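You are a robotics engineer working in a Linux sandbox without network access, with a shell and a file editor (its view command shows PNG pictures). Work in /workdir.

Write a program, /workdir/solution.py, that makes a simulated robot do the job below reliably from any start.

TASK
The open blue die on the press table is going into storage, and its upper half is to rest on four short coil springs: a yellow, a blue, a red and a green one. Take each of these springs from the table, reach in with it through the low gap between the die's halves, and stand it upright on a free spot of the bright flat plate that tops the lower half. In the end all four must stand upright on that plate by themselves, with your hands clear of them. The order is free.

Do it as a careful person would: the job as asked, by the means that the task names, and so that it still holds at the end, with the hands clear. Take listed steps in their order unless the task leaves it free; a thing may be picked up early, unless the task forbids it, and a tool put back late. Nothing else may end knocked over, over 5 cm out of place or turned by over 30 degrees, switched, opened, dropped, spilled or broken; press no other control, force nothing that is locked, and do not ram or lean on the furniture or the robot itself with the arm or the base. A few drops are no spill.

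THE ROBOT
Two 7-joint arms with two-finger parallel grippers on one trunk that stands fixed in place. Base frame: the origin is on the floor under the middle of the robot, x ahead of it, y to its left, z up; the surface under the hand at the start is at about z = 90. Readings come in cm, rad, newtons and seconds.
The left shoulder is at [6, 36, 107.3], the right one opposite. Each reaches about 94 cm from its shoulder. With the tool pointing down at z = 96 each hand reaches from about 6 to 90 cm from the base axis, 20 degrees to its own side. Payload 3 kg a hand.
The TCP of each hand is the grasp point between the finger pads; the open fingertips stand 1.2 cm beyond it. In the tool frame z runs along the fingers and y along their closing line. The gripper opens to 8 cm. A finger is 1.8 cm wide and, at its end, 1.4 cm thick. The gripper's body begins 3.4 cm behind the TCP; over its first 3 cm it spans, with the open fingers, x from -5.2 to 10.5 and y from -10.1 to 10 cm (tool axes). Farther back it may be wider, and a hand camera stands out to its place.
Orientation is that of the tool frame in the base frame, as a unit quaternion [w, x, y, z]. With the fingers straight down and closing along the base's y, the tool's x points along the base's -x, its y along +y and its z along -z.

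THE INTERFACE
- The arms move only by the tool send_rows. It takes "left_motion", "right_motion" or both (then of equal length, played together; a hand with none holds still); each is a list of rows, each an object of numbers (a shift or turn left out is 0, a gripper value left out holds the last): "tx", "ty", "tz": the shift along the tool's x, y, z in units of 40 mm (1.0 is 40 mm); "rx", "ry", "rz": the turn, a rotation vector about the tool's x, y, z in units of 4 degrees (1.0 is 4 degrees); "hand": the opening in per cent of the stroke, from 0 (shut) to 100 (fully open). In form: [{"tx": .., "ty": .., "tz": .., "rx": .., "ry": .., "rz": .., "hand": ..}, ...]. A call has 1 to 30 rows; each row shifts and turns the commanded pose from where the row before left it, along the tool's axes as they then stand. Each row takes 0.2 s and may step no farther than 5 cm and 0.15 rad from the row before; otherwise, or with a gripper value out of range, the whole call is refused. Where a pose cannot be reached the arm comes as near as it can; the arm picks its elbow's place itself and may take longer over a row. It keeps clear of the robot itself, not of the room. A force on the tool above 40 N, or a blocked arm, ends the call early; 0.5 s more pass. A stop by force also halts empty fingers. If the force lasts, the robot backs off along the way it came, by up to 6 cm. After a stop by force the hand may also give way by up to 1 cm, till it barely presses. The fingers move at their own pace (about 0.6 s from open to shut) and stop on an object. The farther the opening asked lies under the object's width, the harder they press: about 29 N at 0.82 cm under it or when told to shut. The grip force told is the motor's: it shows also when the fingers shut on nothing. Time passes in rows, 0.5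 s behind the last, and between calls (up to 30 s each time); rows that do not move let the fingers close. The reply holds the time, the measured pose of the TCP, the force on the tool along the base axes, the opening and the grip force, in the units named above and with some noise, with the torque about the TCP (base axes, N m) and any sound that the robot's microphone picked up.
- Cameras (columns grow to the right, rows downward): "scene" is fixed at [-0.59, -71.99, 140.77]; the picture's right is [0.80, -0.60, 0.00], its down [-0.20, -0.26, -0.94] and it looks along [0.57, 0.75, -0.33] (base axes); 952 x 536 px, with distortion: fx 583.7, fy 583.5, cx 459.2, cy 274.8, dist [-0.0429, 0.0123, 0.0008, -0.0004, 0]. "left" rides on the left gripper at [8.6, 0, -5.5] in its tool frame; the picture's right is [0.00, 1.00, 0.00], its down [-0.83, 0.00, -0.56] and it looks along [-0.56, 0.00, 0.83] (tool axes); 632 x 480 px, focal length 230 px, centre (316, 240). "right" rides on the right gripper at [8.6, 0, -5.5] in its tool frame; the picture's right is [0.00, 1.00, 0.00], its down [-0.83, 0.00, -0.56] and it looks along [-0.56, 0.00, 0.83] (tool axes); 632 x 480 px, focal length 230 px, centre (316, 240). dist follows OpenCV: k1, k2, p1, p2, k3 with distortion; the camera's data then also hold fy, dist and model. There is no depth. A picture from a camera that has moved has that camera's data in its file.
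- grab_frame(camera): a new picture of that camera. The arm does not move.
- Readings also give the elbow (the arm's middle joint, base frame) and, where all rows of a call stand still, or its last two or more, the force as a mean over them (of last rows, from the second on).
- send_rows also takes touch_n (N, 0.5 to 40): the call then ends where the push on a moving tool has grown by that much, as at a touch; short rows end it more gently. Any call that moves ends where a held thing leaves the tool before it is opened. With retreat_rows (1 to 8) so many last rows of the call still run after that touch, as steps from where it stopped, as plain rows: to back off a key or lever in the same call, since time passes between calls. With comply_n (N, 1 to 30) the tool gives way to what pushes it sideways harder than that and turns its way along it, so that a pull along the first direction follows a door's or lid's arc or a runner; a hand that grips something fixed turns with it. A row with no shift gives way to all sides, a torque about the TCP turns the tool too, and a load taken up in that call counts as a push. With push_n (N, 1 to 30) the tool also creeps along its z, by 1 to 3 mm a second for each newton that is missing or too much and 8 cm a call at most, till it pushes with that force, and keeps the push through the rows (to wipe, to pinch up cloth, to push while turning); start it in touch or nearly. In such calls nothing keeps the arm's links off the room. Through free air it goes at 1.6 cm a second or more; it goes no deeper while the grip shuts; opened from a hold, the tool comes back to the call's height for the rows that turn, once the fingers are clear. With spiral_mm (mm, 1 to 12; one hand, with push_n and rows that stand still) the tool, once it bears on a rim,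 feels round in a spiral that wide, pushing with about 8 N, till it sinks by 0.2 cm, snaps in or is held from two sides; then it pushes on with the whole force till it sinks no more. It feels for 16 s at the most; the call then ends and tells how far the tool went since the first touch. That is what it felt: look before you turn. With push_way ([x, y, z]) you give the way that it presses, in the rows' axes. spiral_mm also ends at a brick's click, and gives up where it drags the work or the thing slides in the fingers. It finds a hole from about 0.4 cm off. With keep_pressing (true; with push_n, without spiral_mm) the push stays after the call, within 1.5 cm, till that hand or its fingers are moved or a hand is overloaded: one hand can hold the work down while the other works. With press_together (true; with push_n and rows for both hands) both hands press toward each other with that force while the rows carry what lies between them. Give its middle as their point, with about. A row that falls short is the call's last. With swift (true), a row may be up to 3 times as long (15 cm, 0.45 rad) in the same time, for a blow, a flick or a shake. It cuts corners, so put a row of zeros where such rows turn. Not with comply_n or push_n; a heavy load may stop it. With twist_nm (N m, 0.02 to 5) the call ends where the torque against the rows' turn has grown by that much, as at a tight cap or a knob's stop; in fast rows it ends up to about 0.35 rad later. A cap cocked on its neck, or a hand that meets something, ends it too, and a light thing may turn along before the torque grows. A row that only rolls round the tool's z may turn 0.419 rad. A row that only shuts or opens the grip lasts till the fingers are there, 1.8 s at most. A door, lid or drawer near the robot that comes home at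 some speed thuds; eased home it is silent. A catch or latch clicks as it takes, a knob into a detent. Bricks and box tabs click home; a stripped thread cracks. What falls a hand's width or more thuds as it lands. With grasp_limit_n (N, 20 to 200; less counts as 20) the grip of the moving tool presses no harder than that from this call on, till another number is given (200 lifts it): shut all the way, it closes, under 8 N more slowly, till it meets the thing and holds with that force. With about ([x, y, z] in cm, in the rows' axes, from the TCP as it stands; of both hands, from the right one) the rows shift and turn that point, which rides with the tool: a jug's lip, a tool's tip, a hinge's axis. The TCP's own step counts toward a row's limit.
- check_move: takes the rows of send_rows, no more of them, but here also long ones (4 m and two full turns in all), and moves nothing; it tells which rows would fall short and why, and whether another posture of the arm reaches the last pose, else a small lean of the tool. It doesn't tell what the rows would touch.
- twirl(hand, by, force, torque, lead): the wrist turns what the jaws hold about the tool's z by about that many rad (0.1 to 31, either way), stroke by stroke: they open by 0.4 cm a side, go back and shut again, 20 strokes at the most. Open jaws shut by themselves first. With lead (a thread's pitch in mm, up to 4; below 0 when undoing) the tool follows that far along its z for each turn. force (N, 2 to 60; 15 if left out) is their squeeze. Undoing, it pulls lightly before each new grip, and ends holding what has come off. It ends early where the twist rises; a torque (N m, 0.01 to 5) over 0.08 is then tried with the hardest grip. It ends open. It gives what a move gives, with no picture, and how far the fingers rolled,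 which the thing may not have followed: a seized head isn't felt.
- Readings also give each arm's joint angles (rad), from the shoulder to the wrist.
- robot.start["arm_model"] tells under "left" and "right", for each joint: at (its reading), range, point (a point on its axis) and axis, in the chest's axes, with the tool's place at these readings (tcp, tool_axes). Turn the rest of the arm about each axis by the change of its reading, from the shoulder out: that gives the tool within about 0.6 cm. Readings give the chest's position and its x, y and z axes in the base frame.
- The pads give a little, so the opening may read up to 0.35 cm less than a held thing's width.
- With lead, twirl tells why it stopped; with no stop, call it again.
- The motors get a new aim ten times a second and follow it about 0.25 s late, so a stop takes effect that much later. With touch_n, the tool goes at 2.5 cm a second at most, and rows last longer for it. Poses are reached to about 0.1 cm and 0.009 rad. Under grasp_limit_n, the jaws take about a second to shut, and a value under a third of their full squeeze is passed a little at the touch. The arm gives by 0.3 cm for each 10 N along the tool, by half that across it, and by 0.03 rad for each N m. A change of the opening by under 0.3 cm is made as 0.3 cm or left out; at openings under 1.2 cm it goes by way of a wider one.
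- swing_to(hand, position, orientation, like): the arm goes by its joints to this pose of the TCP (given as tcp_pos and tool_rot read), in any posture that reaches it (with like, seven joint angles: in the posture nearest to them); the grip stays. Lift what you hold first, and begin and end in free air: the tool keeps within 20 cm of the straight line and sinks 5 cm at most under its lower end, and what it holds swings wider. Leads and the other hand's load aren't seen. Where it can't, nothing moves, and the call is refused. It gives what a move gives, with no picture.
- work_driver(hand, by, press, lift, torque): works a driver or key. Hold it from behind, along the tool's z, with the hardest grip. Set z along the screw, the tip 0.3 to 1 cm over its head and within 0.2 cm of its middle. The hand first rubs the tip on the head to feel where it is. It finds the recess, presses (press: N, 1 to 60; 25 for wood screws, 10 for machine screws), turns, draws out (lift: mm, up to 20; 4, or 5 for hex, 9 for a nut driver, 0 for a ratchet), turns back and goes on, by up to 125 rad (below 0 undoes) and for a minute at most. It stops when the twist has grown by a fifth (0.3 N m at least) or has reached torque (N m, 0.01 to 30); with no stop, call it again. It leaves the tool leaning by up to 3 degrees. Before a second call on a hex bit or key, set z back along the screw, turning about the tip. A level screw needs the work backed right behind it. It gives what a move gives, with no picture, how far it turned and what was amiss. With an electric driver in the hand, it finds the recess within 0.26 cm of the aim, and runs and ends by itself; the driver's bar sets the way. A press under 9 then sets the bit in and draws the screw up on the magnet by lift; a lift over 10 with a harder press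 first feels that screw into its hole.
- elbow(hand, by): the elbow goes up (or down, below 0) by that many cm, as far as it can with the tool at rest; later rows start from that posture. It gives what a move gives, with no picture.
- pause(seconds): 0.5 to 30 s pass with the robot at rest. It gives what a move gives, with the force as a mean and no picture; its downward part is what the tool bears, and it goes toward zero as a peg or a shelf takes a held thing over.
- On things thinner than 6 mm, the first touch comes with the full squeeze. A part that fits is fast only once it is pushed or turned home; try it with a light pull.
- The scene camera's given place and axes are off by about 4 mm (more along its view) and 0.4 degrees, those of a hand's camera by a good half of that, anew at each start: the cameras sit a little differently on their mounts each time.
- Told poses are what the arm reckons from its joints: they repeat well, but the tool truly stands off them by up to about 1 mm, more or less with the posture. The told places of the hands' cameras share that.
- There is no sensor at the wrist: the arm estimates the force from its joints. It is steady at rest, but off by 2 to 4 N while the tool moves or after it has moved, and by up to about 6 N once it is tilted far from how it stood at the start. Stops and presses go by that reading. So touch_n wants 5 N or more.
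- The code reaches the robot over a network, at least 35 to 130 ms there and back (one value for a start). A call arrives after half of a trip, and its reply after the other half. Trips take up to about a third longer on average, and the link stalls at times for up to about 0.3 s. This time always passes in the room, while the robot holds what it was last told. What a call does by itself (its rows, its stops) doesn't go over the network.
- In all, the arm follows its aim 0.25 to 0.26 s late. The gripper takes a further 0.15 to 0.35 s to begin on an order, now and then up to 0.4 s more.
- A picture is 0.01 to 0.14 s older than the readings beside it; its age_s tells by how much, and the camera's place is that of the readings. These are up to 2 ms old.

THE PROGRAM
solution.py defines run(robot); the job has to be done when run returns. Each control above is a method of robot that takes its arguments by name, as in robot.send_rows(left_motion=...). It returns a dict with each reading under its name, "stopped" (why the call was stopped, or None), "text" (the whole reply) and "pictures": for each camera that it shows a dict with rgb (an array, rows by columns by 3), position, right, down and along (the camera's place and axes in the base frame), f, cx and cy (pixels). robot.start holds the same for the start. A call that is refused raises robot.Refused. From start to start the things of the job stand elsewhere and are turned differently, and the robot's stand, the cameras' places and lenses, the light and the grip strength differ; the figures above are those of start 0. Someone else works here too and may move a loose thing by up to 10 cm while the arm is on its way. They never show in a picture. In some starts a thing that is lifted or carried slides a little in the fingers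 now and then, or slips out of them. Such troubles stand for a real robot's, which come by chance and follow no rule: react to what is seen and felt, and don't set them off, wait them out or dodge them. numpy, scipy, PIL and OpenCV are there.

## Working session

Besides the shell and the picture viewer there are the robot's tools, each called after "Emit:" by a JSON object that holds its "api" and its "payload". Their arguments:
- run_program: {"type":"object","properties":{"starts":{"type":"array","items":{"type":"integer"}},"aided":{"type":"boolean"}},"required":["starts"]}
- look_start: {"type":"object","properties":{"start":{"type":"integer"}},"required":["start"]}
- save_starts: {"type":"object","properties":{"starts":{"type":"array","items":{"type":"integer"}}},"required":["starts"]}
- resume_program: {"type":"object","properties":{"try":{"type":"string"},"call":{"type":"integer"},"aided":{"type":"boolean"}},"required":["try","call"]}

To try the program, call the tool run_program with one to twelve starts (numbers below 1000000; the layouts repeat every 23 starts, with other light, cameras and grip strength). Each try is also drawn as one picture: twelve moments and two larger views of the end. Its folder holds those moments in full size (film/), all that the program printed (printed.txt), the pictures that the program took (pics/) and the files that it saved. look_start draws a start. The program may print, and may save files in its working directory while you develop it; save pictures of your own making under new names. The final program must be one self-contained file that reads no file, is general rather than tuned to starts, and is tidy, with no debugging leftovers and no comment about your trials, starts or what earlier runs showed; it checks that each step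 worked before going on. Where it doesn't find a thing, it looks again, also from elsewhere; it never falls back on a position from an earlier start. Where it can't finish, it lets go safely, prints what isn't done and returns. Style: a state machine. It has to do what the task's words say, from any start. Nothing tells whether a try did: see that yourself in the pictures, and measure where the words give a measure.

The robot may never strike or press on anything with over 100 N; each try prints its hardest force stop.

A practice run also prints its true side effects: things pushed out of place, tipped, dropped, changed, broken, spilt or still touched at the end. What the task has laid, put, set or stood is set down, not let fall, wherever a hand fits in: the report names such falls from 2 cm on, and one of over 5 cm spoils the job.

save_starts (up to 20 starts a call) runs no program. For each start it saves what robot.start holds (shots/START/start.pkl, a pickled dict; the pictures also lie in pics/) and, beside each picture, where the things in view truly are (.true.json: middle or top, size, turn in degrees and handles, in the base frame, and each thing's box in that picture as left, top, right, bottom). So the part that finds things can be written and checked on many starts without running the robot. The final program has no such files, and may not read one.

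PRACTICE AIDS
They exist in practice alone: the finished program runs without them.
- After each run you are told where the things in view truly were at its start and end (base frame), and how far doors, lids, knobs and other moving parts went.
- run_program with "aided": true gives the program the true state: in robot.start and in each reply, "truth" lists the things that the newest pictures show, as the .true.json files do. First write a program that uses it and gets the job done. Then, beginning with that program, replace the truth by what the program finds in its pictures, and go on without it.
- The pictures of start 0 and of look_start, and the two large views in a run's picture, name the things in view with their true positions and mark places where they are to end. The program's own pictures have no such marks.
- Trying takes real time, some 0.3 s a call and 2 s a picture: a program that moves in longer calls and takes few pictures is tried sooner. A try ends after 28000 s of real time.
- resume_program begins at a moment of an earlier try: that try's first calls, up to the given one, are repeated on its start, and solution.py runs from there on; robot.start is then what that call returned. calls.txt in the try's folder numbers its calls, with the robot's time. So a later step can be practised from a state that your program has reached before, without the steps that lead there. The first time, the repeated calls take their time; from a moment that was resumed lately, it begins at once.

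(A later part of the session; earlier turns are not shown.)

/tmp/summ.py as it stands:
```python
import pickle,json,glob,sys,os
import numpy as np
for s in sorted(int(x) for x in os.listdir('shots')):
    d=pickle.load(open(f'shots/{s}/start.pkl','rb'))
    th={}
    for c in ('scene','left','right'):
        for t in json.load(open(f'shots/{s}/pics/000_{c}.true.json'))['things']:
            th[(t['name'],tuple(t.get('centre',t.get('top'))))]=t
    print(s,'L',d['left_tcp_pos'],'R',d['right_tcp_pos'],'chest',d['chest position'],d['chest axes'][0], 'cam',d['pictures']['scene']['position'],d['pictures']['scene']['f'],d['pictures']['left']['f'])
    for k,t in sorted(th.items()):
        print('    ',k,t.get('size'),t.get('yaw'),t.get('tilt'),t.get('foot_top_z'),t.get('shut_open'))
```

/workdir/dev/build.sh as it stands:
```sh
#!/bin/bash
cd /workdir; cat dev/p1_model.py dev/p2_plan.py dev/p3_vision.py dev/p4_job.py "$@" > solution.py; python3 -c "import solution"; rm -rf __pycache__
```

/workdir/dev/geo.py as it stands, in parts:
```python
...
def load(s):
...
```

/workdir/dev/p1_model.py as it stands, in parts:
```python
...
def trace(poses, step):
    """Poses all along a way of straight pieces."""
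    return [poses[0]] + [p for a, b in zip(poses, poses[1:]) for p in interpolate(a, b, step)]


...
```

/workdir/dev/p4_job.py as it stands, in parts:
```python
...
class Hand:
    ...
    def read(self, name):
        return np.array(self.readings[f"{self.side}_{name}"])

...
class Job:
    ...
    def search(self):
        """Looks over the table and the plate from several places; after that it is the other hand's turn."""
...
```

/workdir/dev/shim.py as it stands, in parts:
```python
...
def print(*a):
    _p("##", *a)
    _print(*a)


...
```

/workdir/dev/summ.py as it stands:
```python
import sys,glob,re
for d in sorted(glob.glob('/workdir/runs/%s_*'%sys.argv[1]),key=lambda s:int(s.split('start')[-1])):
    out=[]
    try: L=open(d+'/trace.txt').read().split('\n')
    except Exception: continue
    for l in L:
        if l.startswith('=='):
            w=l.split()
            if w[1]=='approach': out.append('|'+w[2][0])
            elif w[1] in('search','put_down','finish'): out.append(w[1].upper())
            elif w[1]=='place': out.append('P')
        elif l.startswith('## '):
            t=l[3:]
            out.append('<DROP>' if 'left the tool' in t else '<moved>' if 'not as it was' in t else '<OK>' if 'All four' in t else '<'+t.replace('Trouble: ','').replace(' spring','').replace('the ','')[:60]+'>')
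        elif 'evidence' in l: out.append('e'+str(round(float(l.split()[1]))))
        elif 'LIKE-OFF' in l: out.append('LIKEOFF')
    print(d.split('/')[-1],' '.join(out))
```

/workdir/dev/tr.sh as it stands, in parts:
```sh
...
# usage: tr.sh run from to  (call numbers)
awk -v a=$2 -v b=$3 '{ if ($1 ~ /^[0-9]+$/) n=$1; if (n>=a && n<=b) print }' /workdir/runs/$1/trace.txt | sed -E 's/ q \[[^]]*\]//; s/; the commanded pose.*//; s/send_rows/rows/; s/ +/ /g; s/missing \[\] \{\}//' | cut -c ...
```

```bash
cd /workdir; python3 dev/summ.py 017 | sed -E 's/ e-?[0-9]+//g'; head -40 runs/017_start131/trace.txt | cut -c1-260; grep -n -B3 -A3 "left the tool" runs/017_start131/calls.txt | cut -c1-300 | head -20
```

```text
017_start124 |r <DROP> SEARCH |g P |b P |r P |y P FINISH <OK>
017_start125 |b <blue has slid in fingers.> PUT_DOWN |r <red has slid in fingers.> PUT_DOWN <DROP> SEARCH |b P |g P |r <red has slid in fingers.> PUT_DOWN |r P |y P FINISH <OK>
017_start126 |b P |r P |y P |g P FINISH <OK>
017_start127 |b P |r P |y P |g P FINISH <OK>
017_start128 |r P |g P |b P |y P FINISH <OK>
017_start129 |b P |r P |g P |y P FINISH <OK>
017_start130 |r P |b P |y P |g P FINISH <OK>
017_start131 |b P |y <DROP> SEARCH SEARCH SEARCH SEARCH |r <red has slid in fingers.> PUT_DOWN |r P |g P FINISH <Not on plate: yellow.>
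017_start132 |b P |y P |r P |g P FINISH <OK>
017_start133 |b <DROP> SEARCH |r <DROP> SEARCH |b <DROP> SEARCH |y P |r P |g P |b PUT_DOWN <DROP> SEARCH |b <DROP> SEARCH |b PUT_DOWN <DROP> SEARCH |b PUT_DOWN |b <moved> |b P FINISH <OK>
017_start134 |b P |y P |r P |g P FINISH <OK>
017_start135 |b P |r P |y P |g P FINISH <OK>
== survey None missing ['blue', 'green', 'red', 'yellow'] {}
     1 send_rows r t=3.7 [ 25.03 -57.87 135.17] yaw 0 pitch 89.9 q [-0.07 -0.81 -0.38  1.96 -0.29  1.94 -0.45] w 8.01 F [0.8 1.6 1.6]   
     2 send_rows r t=5.0 [ 25.06 -57.83 135.15] yaw -90 pitch 89.9 q [-0.07 -0.81 -0.38  1.96 -0.29  1.94 -0.44] w 6.00 F [1.4 0.7 1.1]   
     3 send_rows l t=9.5 [ 25.04  57.89 135.16] yaw -45 pitch 89.8 q [ 0.41 -0.98 -0.51  1.93 -0.48  2.08 -0.14] w 8.01 F [1.  0.6 0.1]   
     4 send_rows l t=10.7 [ 25.04  57.89 135.15] yaw 0 pitch 90.0 q [ 0.41 -0.98 -0.51  1.93 -0.48  2.08 -0.14] w 6.00 F [-0.1  1.5  0.2]   
== choose None missing [] {'yellow': '[42.48  9.53 93.2 ]', 'blue': '[45.03 -4.84 93.2 ]', 'red': '[ 43.59 -15.09  93.2 ]', 'green': '[ 42.95 -34.46  93.2 ]'}
== approach blue missing [] {}
     5 swing_to  r t=22.8 [ 28.55   4.37 139.79] yaw -45 pitch 6.0 q [-0.3  -0.38  1.54  1.63 -1.06  2.   -0.77] w 6.00 F [0.  2.2 3.7]   
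     6 swing_to  r t=25.7 [ 44.73  -4.77 109.2 ] yaw -10 pitch 30.1 q [-0.88  0.89  2.02  2.54 -1.82  1.64 -1.14] w 6.00 F [5.9 3.2 2.4]   
     7 send_rows r t=27.1 [ 44.65  -4.74 101.73] yaw -10 pitch 29.7 q [-0.79  0.84  1.82  2.58 -1.91  1.59 -0.98] w 6.00 F [4.7 4.1 3.1]   
     8 look right
     9 send_rows r t=31.7 [44.83 -4.56 93.22] yaw -10 pitch 30.3 q [-0.59  0.81  1.53  2.57 -2.03  1.55 -0.82] w 6.00 F [5.7 2.7 2.9]   
== take blue missing [] {'blue': '[45.2 -4.6 93.2]'}
    10 send_rows r t=33.4 [44.82 -4.57 93.21] yaw -10 pitch 30.3 q [-0.59  0.81  1.53  2.57 -2.03  1.55 -0.82] w 3.72 F [5.6 3.3 2.7]   
    11 look right
       evidence 10.8 seat [ 0.42  0.21 -0.45]
    12 send_rows r t=34.7 [44.93 -4.55 96.16] yaw -10 pitch 29.9 q [-0.67  0.81  1.63  2.58 -1.99  1.56 -0.88] w 3.72 F [4.5 3.3 1.3]   
== carry blue missing [] {}
    13 send_rows r t=37.0 [52.73  2.66 98.99] yaw -10 pitch 29.9 q [-0.42  0.84  1.47  2.25 -2.01  1.51 -1.03] w 3.72 F [5.9 4.  2.4]   
    14 look right
       evidence 9.5 seat [ 0.42  0.24 -0.48]
== enter blue missing [] {}
    15 send_rows r t=41.5 [ 67.94   0.17 118.53] yaw -10 pitch 30.2 q [-0.51  0.87  1.61  1.79 -1.93  1.39 -1.55] w 3.72 F [2.6 3.6 1. ]   
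    16 look right
       evidence 21.4 seat [ 0.41  0.19 -0.43]
    17 send_rows r t=47.9 [ 78.11  -1.77 115.08] yaw -10 pitch 30.1 q [-0.37  1.    1.43  1.51 -2.03  1.25 -1.66] w 3.60 F [3.9 3.4 1.4]   
== place blue missing [] {}
    18 send_rows r t=50.9 [ 78.17  -1.78 114.3 ] yaw -10 pitch 30.1 q [-0.37  1.02  1.44  1.52 -2.05  1.26 -1.65] w 3.60 F [4.1 3.3 1.7] stopped in row 12 (right hand): TOUCH  
    19 send_rows r t=52.2 [ 78.16  -1.78 114.3 ] yaw -10 pitch 30.1 q [-0.37  1.02  1.44  1.52 -2.05  1.26 -1.65] w 6.00 F [3.7 3.6 1.8]   
    20 send_rows r t=56.0 [ 52.83   2.59 118.51] yaw -10 pitch 29.7 q [-0.63  0.77  1.87  2.1  -1.78  1.58 -1.35] w 6.00 F [5.5 3.5 2.1]   
    21 look right
== choose blue missing [] {'yellow': '[42.48  9.53 93.2 ]', 'blue': '[ 78.48  -1.76 114.2 ]', 'red': '[ 43.59 -15.09  93.2 ]', 'green': '[ 42.95 -34.46  93.2 ]'}
== approach yellow missing [] {}
    22 swing_to  r t=71.7 [ 42.06   9.55 109.17] yaw -0 pitch 29.9 q [-0.41  0.74  1.76  2.26 -1.81  1.55 -1.15] w 6.00 F [5.  3.6 3. ]   
    23 send_rows r t=73.2 [ 42.17   9.55 101.78] yaw 0 pitch 29.9 q [-0.3   0.76  1.57  2.3  -1.9   1.52 -1.01] w 6.00 F [4.7 5.7 2.4]   
    24 look right
    25 send_rows r t=77.7 [42.33  9.79 93.12] yaw 0 pitch 30.0 q [-0.13  0.83  1.33  2.29 -2.03  1.52 -0.89] w 6.00 F [4.5 3.7 2.9]   
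== take yellow missing [] {'yellow': '[42.67  9.76 93.2 ]'}
    26 send_rows r t=79.4 [42.33  9.79 93.13] yaw 0 pitch 30.4 q [-0.13  0.84  1.34  2.29 -2.03  1.51 -0.89] w 3.72 F [4.1 3.  3.1]   
    27 look right
```

View /workdir/runs/017_start131/film.png

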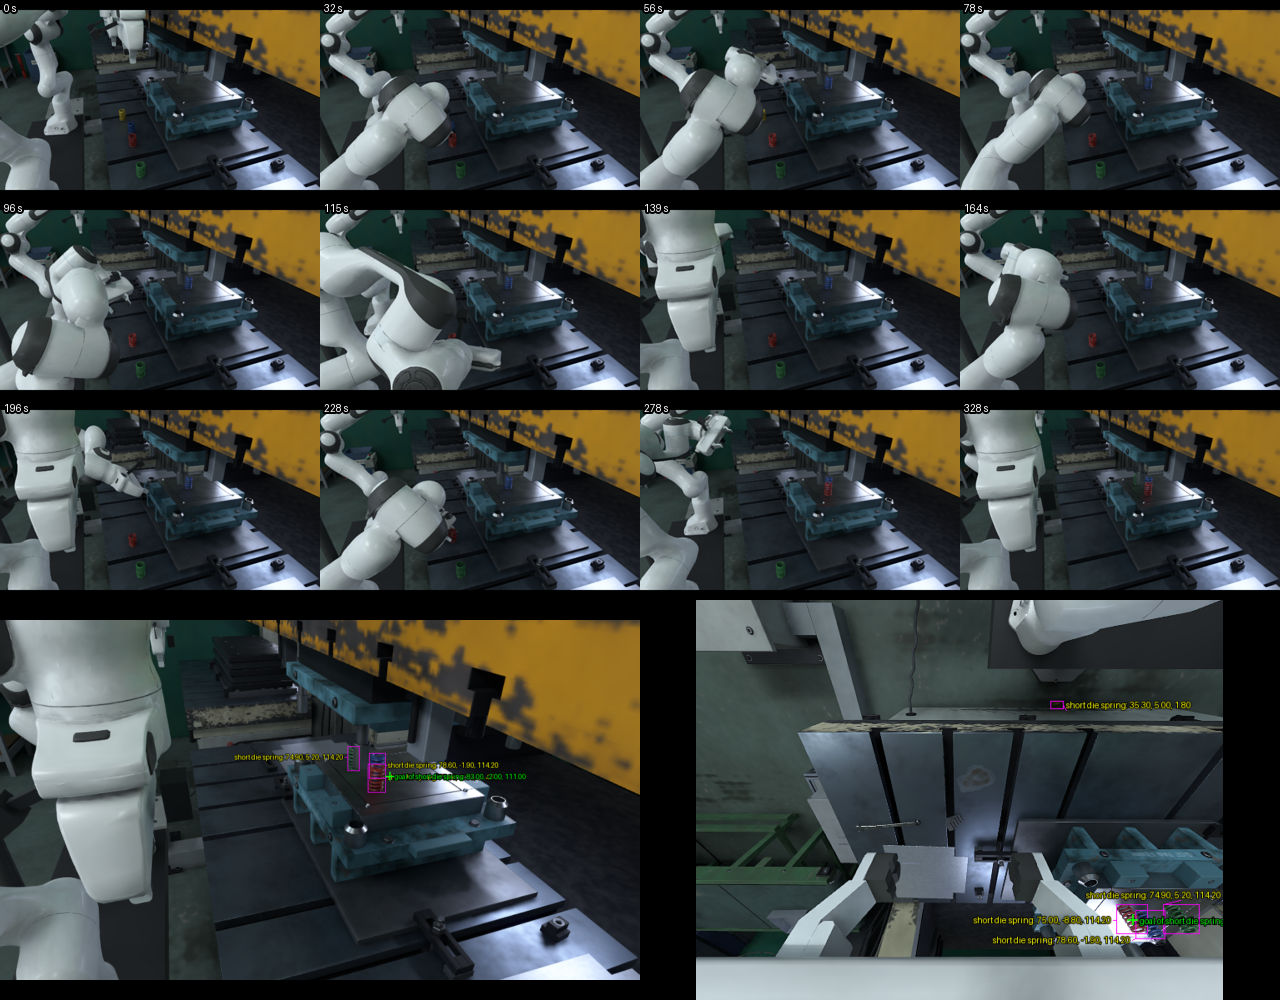

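```bash
cd /workdir; sed -n 41,52p runs/017_start131/trace.txt | cut -c1-300; cat > /tmp/dr.py <<'E'
import glob,re,numpy as np,sys,pickle
for d in sorted(glob.glob('/workdir/runs/01[3-9]_start*')+glob.glob('/workdir/runs/02*_start*')):
    try: L=open(d+'/trace.txt').read().split('\n')
    except Exception: continue
    state=None;t0=None
    die=None
    txt=open(d+'/trace.txt').read()
    for i,l in enumerate(L):
        if l.startswith('=='): state,col=l.split()[1:3]
        m=re.match(r'\s+\d+ (\w+) +(\w) t=([\d.]+) \[([^\]]*)\] yaw (\S+) pitch (\S+)',l)
        if m and state=='take' and t0 is None: t0=float(m[3]);p0=np.array(m[4].split(),float)
        if l.startswith('== approach'): t0=None
        if m and 'left the tool' in l:
            p=np.array(m[4].split(),float)
            after=None
            for k in L[i:]:
                if k.startswith('== choose') and "'%s'"%col not in k.split('{')[0]:
                    after=re.search(r"'%s': '([^']*)'"%col,k)[1];break
            print(d.split('/')[-1],state,col,'dt %.1f'%(float(m[3])-t0),p,'pitch',m[6],'->',after)
E
python3 /tmp/dr.py | sort -k2,2 -s | cut -c1-170
```

```text
       evidence 20.1 seat [ 0.35  0.23 -0.35]
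    28 send_rows r t=80.6 [42.26  9.69 96.23] yaw -0 pitch 30.0 q [-0.19  0.81  1.42  2.3  -1.99  1.52 -0.93] w 3.72 F [4.5 3.1 0.1]   
== carry yellow missing [] {}
    29 send_rows r t=83.7 [52.92 -3.01 96.15] yaw -15 pitch 30.0 q [-0.52  0.76  1.43  2.34 -1.98  1.46 -0.91] w 3.72 F [ 3.2  5.  -1.3]   
    30 look right
       evidence 6.5 seat [ 0.37  0.24 -0.35]
== enter yellow missing [] {}
    31 send_rows r t=86.0 [ 52.84  -2.94 110.89] yaw -15 pitch 30.2 q [-0.78  0.72  1.83  2.28 -1.78  1.5  -1.18] w 0.00 F [3.7 3.2 1.5] stopped in row 8 (right hand): the held thing left the tool  heard: thud
## Trouble: the right hand did not arrive, stopped in row 8 (right hand): the held thing left the tool.
== recover yellow missing [] {}
    32 send_rows r t=87.4 [ 52.86  -2.93 110.88] yaw -15 pitch 30.1 q [-0.78  0.72  1.83  2.28 -1.78  1.5  -1.18] w 6.03 F [2.8 3.3 1.4]   heard: thud, thud, thud
    33 send_rows r t=88.8 [ 52.88  -2.94 118.65] yaw -15 pitch 30.2 q [-0.84  0.73  1.98  2.19 -1.71  1.56 -1.32] w 6.03 F [4.  2.9 1.7]   
013_start103 carry blue dt 3.5 [53.42 12.79 98.88] pitch 30.3 -> [54.15 12.57 93.2 ]
013_start103 carry green dt 3.4 [47.02 -8.22 96.24] pitch 30.1 -> [ 45.77 -10.47  91.85][ 0.06 -1.   -0.  ]
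013_start12 carry yellow dt 4.7 [50.52  6.88 99.2 ] pitch 30.4 -> [45.21  7.1  91.85][-0.5  -0.86 -0.  ]
013_start15 carry red dt 3.7 [53.17 12.65 98.83] pitch 30.5 -> [45.35 11.17 91.85][-0.99  0.12 -0.  ]
013_start17 carry yellow dt 3.3 [45.8  15.38 99.  ] pitch 29.9 -> [47.02 14.45 91.85][ 0.53 -0.85 -0.  ]
014_start114 carry blue dt 2.8 [44.23 16.18 98.97] pitch 30.1 -> [39.84 13.09 91.85][ 0.41 -0.91 -0.  ]
014_start114 carry red dt 3.2 [ 51.52   8.44 101.69] pitch 61.9 -> [53.95 15.09 91.85][-0.81  0.58  0.  ]
014_start114 carry red dt 6.5 [53.4   8.05 96.26] pitch 29.8 -> [54.94  7.19 91.85][ 0.16 -0.99 -0.  ]
014_start114 carry red dt 3.5 [47.9   8.33 96.1 ] pitch 71.4 -> [48.76  5.79 91.85][ 0.7  -0.71 -0.  ]
014_start116 carry yellow dt 3.7 [48.71 -2.1  96.2 ] pitch 68.1 -> [54.82 -1.96 91.85][ 0.87 -0.5   0.  ]
015_start120 carry green dt 4.9 [56.88 -4.98 99.03] pitch 29.9 -> [54.31 -8.48 91.85][-0.16 -0.99 -0.  ]
015_start120 carry blue dt 2.9 [50.09  2.59 99.01] pitch 30.2 -> [40.41 13.46 91.85][-1.    0.06 -0.  ]
016_start120 carry green dt 4.5 [ 53.66 -11.08 101.67] pitch 30.0 -> [ 49.47 -22.31  91.85][ 0.25 -0.97 -0.  ]
016_start120 carry green dt 1.5 [48.62 -6.98 95.43] pitch 60.4 -> [48.68 -6.62 91.85][-0.44 -0.9  -0.  ]
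017_start133 carry blue dt 3.0 [46.69  6.12 96.23] pitch 29.9 -> [43.4   6.85 93.2 ]
017_start133 carry red dt 3.2 [ 41.08  -5.86 101.71] pitch 30.2 -> [39.48 -8.24 93.2 ]
017_start133 carry blue dt 2.3 [ 46.     0.43 101.67] pitch 60.0 -> [49.18 -8.76 91.85][-0.21  0.98  0.  ]
013_start103 enter green dt 8.6 [ 53.34   8.15 109.38] pitch 30.2 -> [54.68  6.1  91.85][ 0.65 -0.76 -0.  ]
013_start107 enter blue dt 7.5 [ 57.32   5.87 116.04] pitch 30.1 -> None
013_start107 enter green dt 6.6 [ 52.81   7.04 103.31] pitch 30.0 -> [52.96  6.83 93.2 ]
013_start12 enter yellow dt 9.9 [ 54.76   2.97 116.44] pitch 30.3 -> None
013_start8 enter red dt 6.8 [ 53.44  -4.52 115.97] pitch 29.8 -> [51.25 -3.84 93.2 ]
014_start113 enter yellow dt 7.5 [ 57.89   8.25 108.62] pitch 29.9 -> [58.67  8.5  93.2 ]
014_start114 enter red dt 6.0 [ 53.32   6.93 114.19] pitch 29.8 -> [51.19  7.72 91.85][-0.97  0.26 -0.  ]
014_start116 enter red dt 6.8 [ 55.01  -3.97 118.62] pitch 30.3 -> [53.7  -3.54 93.2 ]
014_start117 enter yellow dt 6.9 [ 48.33   4.49 108.97] pitch 30.3 -> [48.91  4.42 93.2 ]
014_start117 enter yellow dt 4.6 [ 48.43   4.42 108.52] pitch 30.3 -> [44.72 -2.27 91.85][-0.09 -1.   -0.  ]
014_start121 enter blue dt 6.8 [ 53.4    2.17 112.2 ] pitch 30.2 -> [53.68  2.37 93.2 ]
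014_start121 enter yellow dt 7.8 [ 53.45   4.09 114.15] pitch 30.3 -> [53.55  4.68 93.2 ]
014_start121 enter yellow dt 4.9 [ 53.28   4.23 107.14] pitch 30.1 -> [51.12 -0.74 91.85][ 0.05 -1.   -0.  ]
016_start120 enter green dt 8.5 [ 58.04  -1.88 116.  ] pitch 30.3 -> [48.78 -6.74 91.85][-0.42 -0.91 -0.  ]
016_start120 enter green dt 9.3 [ 57.89  -1.91 114.67] pitch 30.3 -> [ 43.24 -15.48  93.2 ]
016_start120 enter green dt 9.8 [ 58.01  -1.84 113.67] pitch 30.0 -> [59.33 -2.21 91.85][ 1.   -0.02 -0.  ]
017_start124 enter red dt 6.5 [ 53.64  12.45 118.57] pitch 30.4 -> [53.41 12.38 93.2 ]
017_start131 enter yellow dt 6.6 [ 52.84  -2.94 110.89] pitch 30.2 -> None
017_start133 enter blue dt 4.0 [ 47.85   5.54 103.95] pitch 30.3 -> [46.84  2.05 91.85][-0.99  0.12 -0.  ]
013_start103 put_down green dt 3.3 [45.06  7.69 99.03] pitch 44.8 -> [51.33 13.57 91.85][ 0.21 -0.98 -0.  ]
013_start103 put_down green dt 2.4 [47.61 10.7  96.17] pitch 60.3 -> [51.02 13.36 91.85][ 0.19 -0.98  0.  ]
013_start103 put_down green dt 2.8 [45.93  9.54 96.1 ] pitch 59.6 -> [45.39 12.23 91.85][-0.06 -1.   -0.  ]
014_start114 put_down red dt 13.1 [47.44  7.96 96.2 ] pitch 78.6 -> [51.3   8.21 91.85][-0.88  0.48  0.  ]
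014_start122 put_down green dt 16.0 [42.92  7.94 96.23] pitch 30.3 -> [48.47  8.42 93.2 ]
016_start120 put_down green dt 10.1 [49.8  -1.95 96.16] pitch 66.9 -> [49.79 -0.39 91.85][-0.67  0.74  0.  ]
016_start120 put_down green dt 5.5 [ 48.75  -0.85 101.68] pitch 59.7 -> [49.46  4.66 91.85][ 0.68 -0.73 -0.  ]
017_start125 put_down red dt 9.0 [ 43.65  14.89 101.73] pitch 30.2 -> [45.9  14.29 93.2 ]
017_start133 put_down blue dt 15.4 [41.08  3.35 96.22] pitch 77.0 -> [45.88  0.63 91.85][-0.9   0.43 -0.  ]
017_start133 put_down blue dt 3.0 [41.18 -4.47 96.28] pitch 44.9 -> [44.3  -5.62 91.85][-0.17  0.99  0.  ]
016_start120 take green dt 1.1 [49.37  4.7  95.27] pitch 59.9 -> [49.47  4.64 91.85][ 0.68 -0.73 -0.  ]
```

```bash
cd /workdir; grep -h -B1 -E "Trouble: the \w+ spring (has slid|does not sit)" runs/01[2356]_*/trace.txt | grep look | sed -E 's/.*\| ([^|]*IN[^|]*).*/\1/' | cut -c1-100; python3 - <<'E'
import glob,re
from collections import Counter
c=Counter()
for d in glob.glob('/workdir/runs/01[3-7]_*'):
    st=None
    for l in open(d+'/trace.txt'):
        if l.startswith('=='): st=l.split()[1]; c['n',st]+=1
        if 'Trouble' in l: c[st,re.sub(r'\d+|yellow|blue|red|green|left|right','',l)[12:60].strip()]+=1
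for k,v in sorted(c.items()): print(k,v)
E
```

```text
[53.2  2.9 97.9] t0 IN[ 0.32  0.04 -3.78] 
[53.1  7.4 97.4] t1 IN[ 0.16  0.05 -4.36] 
[53.6  7.2 93.2] t1 IN[ 0.33 -0.07 -3.05] 
[53.8  9.4 93.2] t1 IN[ 0.39 -0.02 -3.05] 
[58.8  6.5 93.2] t0 IN[ 0.84 -0.01 -3.03] 
[53.4  4.1 96. ] t1 IN[ 0.43  0.01 -3.02]
[53.2  1.8 93.6] t1 IN[ 0.09  0.   -2.52]
[48.2  3.5 93.2] t0 IN[ 0.13  0.17 -3.01] 
[48.2  4.  93.2] t1 IN[ 0.39  0.05 -3.11]
[47.9  4.  93.2] t0 IN[ 0.02  0.   -2.95]
[58.4 -3.  93.2] t1 IN[ 0.45  0.04 -3.03] 
[57.2 -2.8 93.2] t0 IN[-0.87  0.01 -3.03] 
[ 73.6  -6.9 117.9] t2 IN[ 0.65  0.05 -0.59] 
[58.2 -0.7 93.4] t0 IN[ 0.26 -0.01 -2.86] 
[58.2 -0.8 93.2] t1 IN[ 0.34 -0.06 -3.11] 
[57.  -2.  93.2] t180 IN[-0.98 -0.04 -3.17] 
('approach', 'the  spring is not as it was.') 8
('approach', 'the  spring is not to be seen.') 13
('carry', 'the  hand did not arrive, stopped in row  ( hand') 17
('carry', 'the  spring does not sit straight in the fingers') 1
('carry', 'the  spring has slid in the fingers.') 25
('enter', 'injected.') 11
('enter', 'the  hand did not arrive, stopped in row  ( hand') 19
('enter', 'the  spring has slid in the fingers.') 2
('n', 'approach') 308
('n', 'carry') 286
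('n', 'choose') 428
('n', 'enter') 221
('n', 'finish') 48
('n', 'place') 189
('n', 'put_down') 59
('n', 'recover') 107
('n', 'search') 72
('n', 'survey') 48
('n', 'take') 287
('put_down', 'the  hand did not arrive, stopped in row  ( hand') 10
('take', 'the  hand did not arrive, stopped in row  ( hand') 1
```

```bash
cd /workdir; sed -n 9,20p runs/017_start131/calls.txt | cut -c1-260; ls runs/017_start131; grep -h -E "send_rows" runs/017_*/trace.txt | grep -o -E " w 3\.[0-9]+" | sort | uniq -c
```

```text
9 31.7 s send_rows
10 33.4 s send_rows
11 33.6 s grab_frame
12 34.7 s send_rows
13 37.0 s send_rows
14 37.2 s grab_frame
15 41.5 s send_rows
16 41.7 s grab_frame
17 47.9 s send_rows
18 50.9 s send_rows
19 52.2 s send_rows
20 56.0 s send_rows
calls.txt
film
film.png
log.pkl
pics
printed.txt
solution.py
trace.txt
      3  w 3.56
     10  w 3.58
     15  w 3.59
     77  w 3.60
     14  w 3.61
      1  w 3.62
      4  w 3.70
      7  w 3.72
      1  w 3.73
      6  w 3.75
      8  w 3.76
      3  w 3.77
     18  w 3.78
     18  w 3.82
     22  w 3.83
     23  w 3.84
     23  w 3.85
     17  w 3.86
      6  w 3.87
     20  w 3.88
     30  w 3.89
```

```bash
cd /workdir; for s in 125 133 127; do grep -E "^== (take|carry|enter|place|put_down)| w 3\." runs/017_start$s/trace.txt | sed -E 's/^== (\w+).*/\1/; s/.*t=([0-9.]+) .* w ([0-9.]+).*/\1:\2/' | tr '\n' ' ' | sed 's/take/\ntake/g' | head -8; done; grep -h "grasp_force" -r runs/00[345]_*/printed.txt | head
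```

```text
take 37.0:3.85 38.1:3.85 carry 40.7:3.58 put_down 43.0:3.58 44.1:3.58 
take 66.6:3.87 67.8:3.87 carry 71.3:3.87 put_down 
take 99.7:3.60 100.9:3.60 carry 103.4:3.58 enter 107.5:3.58 113.8:3.58 place 116.7:3.58 
take 144.0:3.89 145.1:3.89 carry 149.4:3.89 enter 153.8:3.89 158.7:3.89 place 161.4:3.89 
take 186.1:3.61 187.3:3.61 carry 191.0:3.61 put_down 194.6:3.58 195.6:3.58 
take 226.3:3.87 227.5:3.87 carry 229.5:3.87 enter 234.3:3.84 239.2:3.84 place 241.9:3.84 
take 271.9:3.83 273.0:3.83 carry 276.8:3.83 enter 281.6:3.83 285.6:3.83 place 288.1:3.83 
take 29.1:3.60 30.2:3.60 carry 
take 52.7:3.85 53.8:3.85 carry 
take 76.8:3.77 77.9:3.77 carry 79.3:3.77 enter 
take 106.6:3.88 107.6:3.88 carry 110.9:3.85 enter 115.2:3.83 121.5:3.83 place 123.8:3.83 
take 147.5:3.75 148.6:3.75 carry 151.2:3.75 enter 155.5:3.70 160.4:3.70 place 163.2:3.70 
take 192.0:3.88 193.1:3.88 carry 197.5:3.88 enter 201.8:3.88 206.8:3.88 place 209.1:3.88 
take 226.3:3.60 227.3:3.60 carry 233.9:3.60 235.5:3.60 put_down 

take 33.5:3.89 35.0:3.89 carry 37.5:3.89 enter 42.1:3.89 48.5:3.89 place 51.1:3.89 
take 77.7:3.59 79.1:3.59 carry 82.2:3.59 enter 87.0:3.59 92.0:3.59 place 94.7:3.59 
take 120.5:3.89 121.9:3.89 carry 125.3:3.89 enter 130.2:3.89 135.2:3.89 place 138.0:3.89 
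take 167.3:3.89 168.5:3.89 carry 173.0:3.89 enter 177.8:3.89 181.8:3.89 place 184.5:3.89 left_grasp_force: 0.1
right_grasp_force: 0.0
left_grasp_force: 0.0
right_grasp_force: 0.1
left_grasp_force: 0.1
right_grasp_force: 0.0
left_grasp_force: 0.1
right_grasp_force: 0.0
left_grasp_force: 0.0
right_grasp_force: 0.0
```

```bash
cd /workdir; dev/build.sh; cp solution.py dev/final_a.py; tail -25 solution.py; grep -n -i -E "shim|truth|pickle|open\(|inject" solution.py; md5sum solution.py
```

```text
        hand = self.hand
        if self.grip:
            hand.slide([lifted(hand.pose, TABLE_Z - hand.pose.pos[2])], step=0.5, touch_n=6)
            self.goal = lifted(hand.pose, CARRY_GAP)
            self.release()
        self.travel(PARK_POSTURE)
        return None

    def run(self):
        state, troubles = self.survey, 0
        while state:
            try:
                state = state()
            except (Trouble, self.robot.Refused) as trouble:
                print(f"Trouble: {trouble}.")
                troubles += 1
                if self.die is None or state == self.finish:
                    break
                state = self.recover if troubles < MOST_TROUBLES else self.finish
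        undone = [colour for colour in COLOURS if not self.is_placed(colour)]
        print(f"Not on the plate: {', '.join(undone)}." if undone else "All four springs stand on the plate.")


def run(robot):
    Job(robot).run()
4a00d612fa03ce7a0f452e64ed60df71  solution.py
```

Emit:
{"api": "run_program", "payload": {"starts": [136,137,138,139,140,141,142,143,144,145,146,147]}}

```text
start 136: the program ran to its end; ended at 208 s after 76 calls; force stops 0; side effects: none; picture: runs/018_start136/film.png
truly, at the start (base frame, cm): short die spring middle [46.0, 38.2, 93.2], turned 5.0 degrees; die nest top [88.0, 8.0, 111.0], turned -90.0 degrees; short die spring middle [46.5, -5.6, 93.2], turned -30.0 degrees; short die spring middle [46.4, 17.7, 93.2], turned -34.0 degrees; short die spring middle [46.9, 8.4, 93.2], turned 20.0 degrees
truly, at the end (base frame, cm): short die spring middle [77.5, 8.4, 114.2], turned -15.0 degrees; die nest top [88.0, 8.0, 111.0], turned -90.0 degrees; short die spring middle [80.2, 1.4, 114.2], turned -36.0 degrees; short die spring middle [80.1, 15.4, 114.2], turned -57.0 degrees; short die spring middle [83.6, 8.5, 114.2], turned 20.0 degrees
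truly, parts that move: die lifter pad slides from 0 (shut) to 52 (open) mm: -0 at the start, -0 to -0 on the way, -0 at the end
All four springs stand on the plate.

start 137: the program ran to its end; ended at 296 s after 121 calls; force stops 0; side effects: none; picture: runs/018_start137/film.png
truly, at the start (base frame, cm): short die spring middle [41.5, 30.2, 93.2], turned -103.0 degrees; die nest top [83.0, 8.0, 111.0], turned -90.0 degrees; short die spring middle [42.3, -9.2, 93.2], turned -35.0 degrees; short die spring middle [41.1, 19.6, 93.2], turned 145.0 degrees; short die spring middle [43.0, 12.5, 93.2], turned -175.0 degrees; die lifter pad middle [83.0, 8.0, 110.4], slid to -0.0 (shut 0.0, open 5.2)
truly, at the end (base frame, cm): short die spring middle [75.6, 0.7, 114.2], turned -128.0 degrees; die nest top [83.0, 8.0, 111.0], turned -90.0 degrees; short die spring middle [72.7, 7.9, 114.2], turned -113.0 degrees; short die spring middle [78.8, 7.9, 114.2], turned 135.0 degrees; short die spring middle [75.0, 14.9, 114.2], turned 38.0 degrees
truly, parts that move: die lifter pad slides from 0 (shut) to 52 (open) mm: -0 at the start, -0 to -0 on the way, -0 at the end
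Trouble: there is no room round the red spring.
Trouble: the right hand did not arrive, stopped in row 12 (right hand): the held thing left the tool.
Trouble: the left hand did not arrive, stopped in row 6 (left hand): the held thing left the tool.
All four springs stand on the plate.

start 138: the program ran to its end; ended at 178 s after 71 calls; force stops 0; side effects: none; picture: runs/018_start138/film.png
truly, at the start (base frame, cm): short die spring middle [43.9, 21.8, 93.2], turned 24.0 degrees; die nest top [83.0, 3.0, 111.0], turned -90.0 degrees; short die spring middle [44.3, -29.2, 93.2], turned -148.0 degrees; short die spring middle [42.7, 7.5, 93.2], turned 71.0 degrees; short die spring middle [44.3, -11.0, 93.2], turned 127.0 degrees
truly, at the end (base frame, cm): short die spring middle [75.1, 10.1, 114.2], turned 61.0 degrees; die nest top [83.0, 3.0, 111.0], turned -90.0 degrees; short die spring middle [73.1, 3.0, 114.2], turned -67.0 degrees; short die spring middle [78.8, 3.0, 114.2], turned 59.0 degrees; short die spring middle [75.3, -4.1, 114.2], turned 143.0 degrees
truly, parts that move: die lifter pad slides from 0 (shut) to 52 (open) mm: -0 at the start, -0 to -0 on the way, -0 at the end
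All four springs stand on the plate.

start 139: the program ran to its end; ended at 174 s after 74 calls; force stops 0; side effects: none; picture: runs/018_start139/film.png
truly, at the start (base frame, cm): short die spring middle [43.0, 17.8, 93.2], turned -85.0 degrees; die nest top [83.0, -2.0, 111.0], turned -90.0 degrees; short die spring middle [41.5, -16.1, 93.2], turned -72.0 degrees; short die spring middle [42.2, 0.3, 93.2], turned -24.0 degrees; short die spring middle [43.0, -8.6, 93.2], turned -90.0 degrees
truly, at the end (base frame, cm): short die spring middle [75.1, -8.7, 114.2], turned -100.0 degrees; die nest top [83.0, -2.0, 111.0], turned -90.0 degrees; short die spring middle [72.1, -1.7, 114.2], turned -71.0 degrees; short die spring middle [78.7, -1.7, 114.2], turned -33.0 degrees; short die spring middle [74.8, 5.2, 114.2], turned -53.0 degrees
truly, parts that move: die lifter pad slides from 0 (shut) to 52 (open) mm: -0 at the start, -0 to -0 on the way, -0 at the end
All four springs stand on the plate.

start 140: the program ran to its end; ended at 173 s after 72 calls; force stops 0; side effects: none; picture: runs/018_start140/film.png
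truly, at the start (base frame, cm): short die spring middle [40.2, 29.3, 93.2], turned -87.0 degrees; die nest top [78.0, 3.0, 111.0], turned -90.0 degrees; short die spring middle [40.0, -25.4, 93.2], turned -150.0 degrees; short die spring middle [39.1, 12.0, 93.2], turned 121.0 degrees; short die spring middle [39.9, -10.0, 93.2], turned 103.0 degrees
truly, at the end (base frame, cm): short die spring middle [69.9, 10.4, 114.2], turned -111.0 degrees; die nest top [78.0, 3.0, 111.0], turned -90.0 degrees; short die spring middle [67.7, 3.3, 114.2], turned -79.0 degrees; short die spring middle [73.9, 3.4, 114.2], turned 108.0 degrees; short die spring middle [70.1, -3.7, 114.2], turned 119.0 degrees
truly, parts that move: die lifter pad slides from 0 (shut) to 52 (open) mm: -0 at the start, -0 to -0 on the way, -0 at the end
All four springs stand on the plate.

start 141: the program ran to its end; ended at 664 s after 301 calls; force stops 0; side effects: none; picture: runs/018_start141/film.png
truly, at the start (base frame, cm): short die spring middle [38.3, 25.5, 93.2], turned 117.0 degrees; die nest top [78.0, -2.0, 111.0], turned -90.0 degrees; short die spring middle [37.8, -30.8, 93.2], turned -157.0 degrees; short die spring middle [39.5, 3.8, 93.2], turned -112.0 degrees; short die spring middle [38.2, -15.3, 93.2], turned 27.0 degrees
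truly, at the end (base frame, cm): short die spring middle [70.2, 5.1, 114.2], turned 83.0 degrees; short die spring middle [67.7, -2.0, 114.2], turned -67.0 degrees; short die spring middle [73.6, -1.9, 114.2], turned -117.0 degrees; short die spring middle [70.2, -8.9, 114.2], turned 62.0 degrees
truly, parts that move: die lifter pad slides from 0 (shut) to 52 (open) mm: -0 at the start, -0 to -0 on the way, -0 at the end
Trouble: the yellow spring has slid in the fingers.
Trouble: the left hand did not arrive, stopped in row 16 (left hand): the held thing left the tool.
Trouble: the left hand did not arrive, stopped in row 12 (left hand): the held thing left the tool.
Trouble: the left hand did not arrive, stopped in row 17 (left hand): the held thing left the tool.
Trouble: the left hand did not arrive, stopped in row 8 (left hand): the held thing left the tool.
Trouble: the right hand did not arrive, stopped in row 2 (right hand): the held thing left the tool.
Trouble: the green spring did not come to rest.
Trouble: the right hand did not arrive, stopped in row 2 (right hand): the held thing left the tool.
Trouble: the green spring did not come to rest.
Trouble: the green spring has slid in the fingers.
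Trouble: the left hand did not arrive, stopped in row 12 (left hand): the held thing left the tool.
Trouble: the green spring did not come to rest.
Trouble: the right hand did not arrive, stopped in row 1 (right hand): the held thing left the tool.
All four springs stand on the plate.

start 142: the program ran to its end; ended at 177 s after 74 calls; force stops 0; side effects: none; picture: runs/018_start142/film.png
truly, at the start (base frame, cm): short die spring middle [39.0, 8.4, 93.2], turned -109.0 degrees; die nest top [78.0, 3.0, 111.0], turned -90.0 degrees; short die spring middle [39.0, -25.1, 93.2], turned -143.0 degrees; short die spring middle [39.5, -4.9, 93.2], turned 159.0 degrees; short die spring middle [38.3, -11.1, 93.2], turned -91.0 degrees; die lifter pad middle [78.0, 3.0, 110.4], slid to -0.0 (shut 0.0, open 5.2)
truly, at the end (base frame, cm): short die spring middle [73.8, 3.4, 114.2], turned -116.0 degrees; die nest top [78.0, 3.0, 111.0], turned -90.0 degrees; short die spring middle [67.4, 3.3, 114.2], turned -122.0 degrees; short die spring middle [70.0, -3.6, 114.2], turned -156.0 degrees; short die spring middle [70.1, 10.3, 114.2], turned -75.0 degrees
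truly, parts that move: die lifter pad slides from 0 (shut) to 52 (open) mm: -0 at the start, -0 to -0 on the way, -0 at the end
All four springs stand on the plate.

start 143: the program ran to its end; ended at 514 s after 221 calls; force stops 0; side effects: spring tipped; picture: runs/018_start143/film.png
truly, at the start (base frame, cm): short die spring middle [47.0, 28.2, 93.2], turned 118.0 degrees; die nest top [88.0, -2.0, 111.0], turned -90.0 degrees; short die spring middle [45.3, -27.9, 93.2], turned -121.0 degrees; short die spring middle [46.0, 5.7, 93.2], turned 151.0 degrees; short die spring middle [46.5, -10.7, 93.2], turned -66.0 degrees
truly, at the end (base frame, cm): short die spring middle [79.8, -8.6, 114.2], turned 45.0 degrees; die nest top [88.0, -2.0, 111.0], turned -90.0 degrees; short die spring middle [72.1, 12.4, 93.6], turned -120.0 degrees; short die spring middle [80.1, 5.3, 114.2], turned 128.0 degrees; short die spring middle [83.1, -1.9, 114.2], turned -56.0 degrees
truly, parts that move: die lifter pad slides from 0 (shut) to 52 (open) mm: -0 at the start, -0 to -0 on the way, -0 at the end
Trouble: the right hand did not arrive, stopped in row 13 (right hand): the held thing left the tool.
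Trouble: the green spring has slid in the fingers.
Trouble: the left hand did not arrive, stopped in row 11 (left hand): the held thing left the tool.
Trouble: the left hand did not arrive, stopped in row 15 (left hand): the held thing left the tool.
Trouble: the blue spring is not as it was.
Not on the plate: green.

start 144: the program ran to its end; ended at 273 s after 115 calls; force stops 0; side effects: none; picture: runs/018_start144/film.png
truly, at the start (base frame, cm): short die spring middle [44.3, 26.6, 93.2], turned -159.0 degrees; die nest top [83.0, 3.0, 111.0], turned -90.0 degrees; short die spring middle [46.5, -26.1, 93.2], turned -166.0 degrees; short die spring middle [45.3, 13.7, 93.2], turned -57.0 degrees; short die spring middle [45.9, -3.9, 93.2], turned -177.0 degrees
truly, at the end (base frame, cm): short die spring middle [75.1, -3.8, 114.2], turned 129.0 degrees; die nest top [83.0, 3.0, 111.0], turned -90.0 degrees; short die spring middle [72.6, 3.3, 114.2], turned 23.0 degrees; short die spring middle [78.6, 3.3, 114.2], turned -62.0 degrees; short die spring middle [75.0, 10.3, 114.2], turned -173.0 degrees
truly, parts that move: die lifter pad slides from 0 (shut) to 52 (open) mm: -0 at the start, -0 to -0 on the way, -0 at the end
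Trouble: the right hand did not arrive, stopped in row 3 (right hand): the held thing left the tool.
Trouble: the blue spring has slid in the fingers.
Trouble: the left hand did not arrive, stopped in row 4 (left hand): the held thing left the tool.
All four springs stand on the plate.

start 145: the program ran to its end; ended at 373 s after 135 calls; force stops 0; side effects: none; picture: runs/018_start145/film.png
truly, at the start (base frame, cm): short die spring middle [36.1, 34.2, 93.2], turned 83.0 degrees; die nest top [78.0, 8.0, 111.0], turned -90.0 degrees; short die spring middle [38.0, -19.5, 93.2], turned 48.0 degrees; short die spring middle [36.5, 14.6, 93.2], turned -97.0 degrees; short die spring middle [36.9, -3.1, 93.2], turned -129.0 degrees
truly, at the end (base frame, cm): short die spring middle [70.1, 1.0, 114.2], turned 28.0 degrees; die nest top [78.0, 8.0, 111.0], turned -90.0 degrees; short die spring middle [73.5, 8.1, 114.2], turned 103.0 degrees; short die spring middle [70.2, 14.9, 114.2], turned -66.0 degrees; short die spring middle [67.5, 8.1, 114.2], turned 68.0 degrees
truly, parts that move: die lifter pad slides from 0 (shut) to 52 (open) mm: -0 at the start, -0 to -0 on the way, -0 at the end
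Trouble: the right hand did not arrive, stopped in row 4 (right hand): the held thing left the tool.
Trouble: the blue spring has slid in the fingers.
Trouble: the blue spring is not as it was.
Trouble: the right hand did not arrive, stopped in row 8 (right hand): the held thing left the tool.
All four springs stand on the plate.

start 146: the program ran to its end; ended at 173 s after 71 calls; force stops 0; side effects: none; picture: runs/018_start146/film.png
truly, at the start (base frame, cm): short die spring middle [39.4, 26.0, 93.2], turned -48.0 degrees; die nest top [78.0, -2.0, 111.0], turned -90.0 degrees; short die spring middle [38.8, -16.9, 93.2], turned 150.0 degrees; short die spring middle [40.2, 5.9, 93.2], turned -5.0 degrees; short die spring middle [39.8, -10.1, 93.2], turned -98.0 degrees
truly, at the end (base frame, cm): short die spring middle [67.6, -2.0, 114.2], turned -67.0 degrees; die nest top [78.0, -2.0, 111.0], turned -90.0 degrees; short die spring middle [70.0, 5.0, 114.2], turned -125.0 degrees; short die spring middle [73.7, -2.0, 114.2], turned -10.0 degrees; short die spring middle [70.3, -9.0, 114.2], turned -75.0 degrees
truly, parts that move: die lifter pad slides from 0 (shut) to 52 (open) mm: -0 at the start, -0 to -0 on the way, -0 at the end
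All four springs stand on the plate.

start 147: the program ran to its end; ended at 239 s after 102 calls; force stops 0; side effects: none; picture: runs/018_start147/film.png
truly, at the start (base frame, cm): short die spring middle [44.8, 30.4, 93.2], turned -159.0 degrees; die nest top [83.0, 8.0, 111.0], turned -90.0 degrees; short die spring middle [42.6, -7.4, 93.2], turned 28.0 degrees; short die spring middle [44.7, 15.3, 93.2], turned 39.0 degrees; short die spring middle [44.2, 0.2, 93.2], turned 172.0 degrees
truly, at the end (base frame, cm): short die spring middle [72.2, 8.2, 114.2], turned 131.0 degrees; die nest top [83.0, 8.0, 111.0], turned -90.0 degrees; short die spring middle [75.0, 1.1, 114.2], turned 34.0 degrees; short die spring middle [74.7, 15.2, 114.2], turned 31.0 degrees; short die spring middle [78.7, 8.0, 114.2], turned -168.0 degrees
truly, parts that move: die lifter pad slides from 0 (shut) to 52 (open) mm: -0 at the start, -0 to -0 on the way, -0 at the end
Trouble: the blue spring has slid in the fingers.
Trouble: the right hand did not arrive, stopped in row 6 (right hand): the held thing left the tool.
All four springs stand on the plate.
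```

View /workdir/runs/018_start143/film.png

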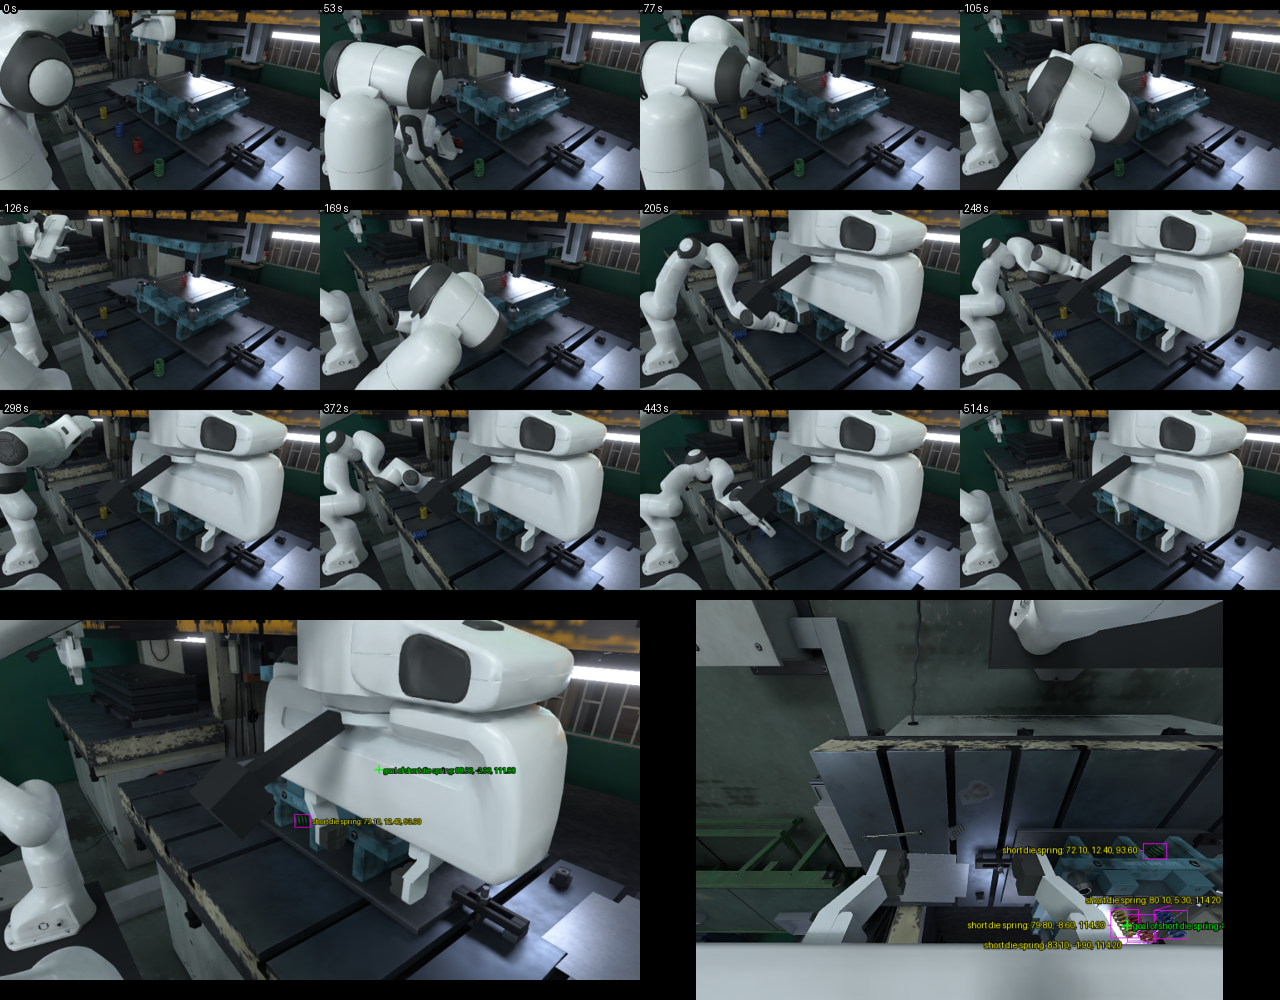

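```bash
cd /workdir; for s in 143 141; do python3 - <<E
import json,glob,numpy as np
out=[]
for f in sorted(glob.glob('runs/018_start$s/pics/*.json')):
    if 'true' in f: continue
    d=json.load(open(f)); 
    out.append('%s(%s)'%(f.split('/')[-1][:5],','.join('%.0f'%v for v in d['position'])))
print(' '.join(out))
E
done; grep -v -E "s (send_rows|grab_frame|swing_to)$" runs/018_start143/calls.txt | cut -c1-150 | head -20
```

```text
000_l(37,16,146) 000_r(41,-18,143) 000_s(9,-73,149) 010_r(46,-11,112) 014_r(46,-11,103) 018_r(57,3,112) 020_r(72,0,129) 027_r(57,3,129) 031_r(45,6,112) 035_r(45,6,103) 039_r(57,-3,106) 045_r(42,-2,130) 047_r(42,22,130) 050_r(42,-25,130) 052_r(55,8,130) 054_r(55,-12,130) 058_r(45,45,130) 062_r(46,-51,130) 067_r(45,-27,112) 071_r(45,-28,103) 074_r(57,-3,106) 087_l(48,-2,112) 090_l(48,-2,103) 094_l(57,-1,106) 099_l(42,-2,130) 103_l(57,-1,112) 106_l(57,-1,103) 109_l(57,-1,106) 116_l(42,-2,130) 118_l(42,21,130) 120_l(42,-26,130) 123_l(55,8,130) 125_l(55,-12,130) 128_l(45,47,130) 133_r(42,-2,130) 135_r(42,22,130) 137_r(42,-25,130) 139_r(55,8,130) 141_r(55,-12,130) 145_r(45,45,130) 148_r(46,-51,130) 153_l(42,-2,130) 155_l(42,21,130) 157_l(42,-26,130) 159_l(55,8,130) 161_l(55,-12,130) 165_l(45,47,130) 169_r(42,-2,130) 171_r(42,22,130) 174_r(42,-25,130) 176_r(55,8,130) 178_r(55,-12,130) 181_r(45,45,130) 185_r(46,-51,130) 191_l(47,27,112) 194_l(46,28,103) 197_l(57,-3,106) 199_l(72,-7,129) 205_l(57,-3,129) 208_l(46,7,106) 220_l(39,5,101) 223_l(39,4,101) 230_l(57,-1,107) 240_l(44,7,101) 245_l(57,-1,106) 248_l(72,3,129) 253_l(57,-1,129)
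000_l(36,19,147) 000_r(33,-26,149) 000_s(0,-74,153) 010_r(39,4,112) 014_r(39,4,103) 017_r(48,0,106) 020_r(62,-1,129) 027_r(48,0,129) 031_r(38,-15,112) 035_r(38,-15,103) 039_r(48,-3,106) 041_r(63,-7,129) 048_r(48,-3,129) 052_r(38,25,112) 056_r(38,25,103) 060_r(48,-1,106) 073_l(38,-2,112) 077_l(38,-2,103) 080_l(48,-1,106) 083_l(62,3,129) 089_l(48,-1,129) 092_l(37,-30,112) 096_l(37,-30,103) 103_l(32,-2,130) 106_l(52,-10,110) 115_l(32,-2,130) 122_r(45,-12,110) 139_l(44,-17,101) 148_l(32,-2,130) 156_r(52,-9,110) 172_l(44,-11,101) 181_l(32,-2,130) 190_r(50,-3,110) 202_r(32,-2,130) 205_r(51,-3,110) 217_r(32,-2,130) 220_r(51,-3,110) 233_r(39,-12,101) 238_r(47,-2,106) 249_l(38,-2,112) 253_l(38,-2,103) 256_l(48,-2,106) 266_l(34,6,101) 274_l(32,-2,130) 278_l(52,-1,112) 291_l(39,8,101) 296_l(48,-2,106) 299_l(62,-2,129) 313_r(38,-2,112) 316_r(40,-2,103) 322_r(32,-2,130) 328_l(29,-0,101) 335_l(48,-2,106) 337_l(62,-2,129) 342_l(48,-2,129)
```

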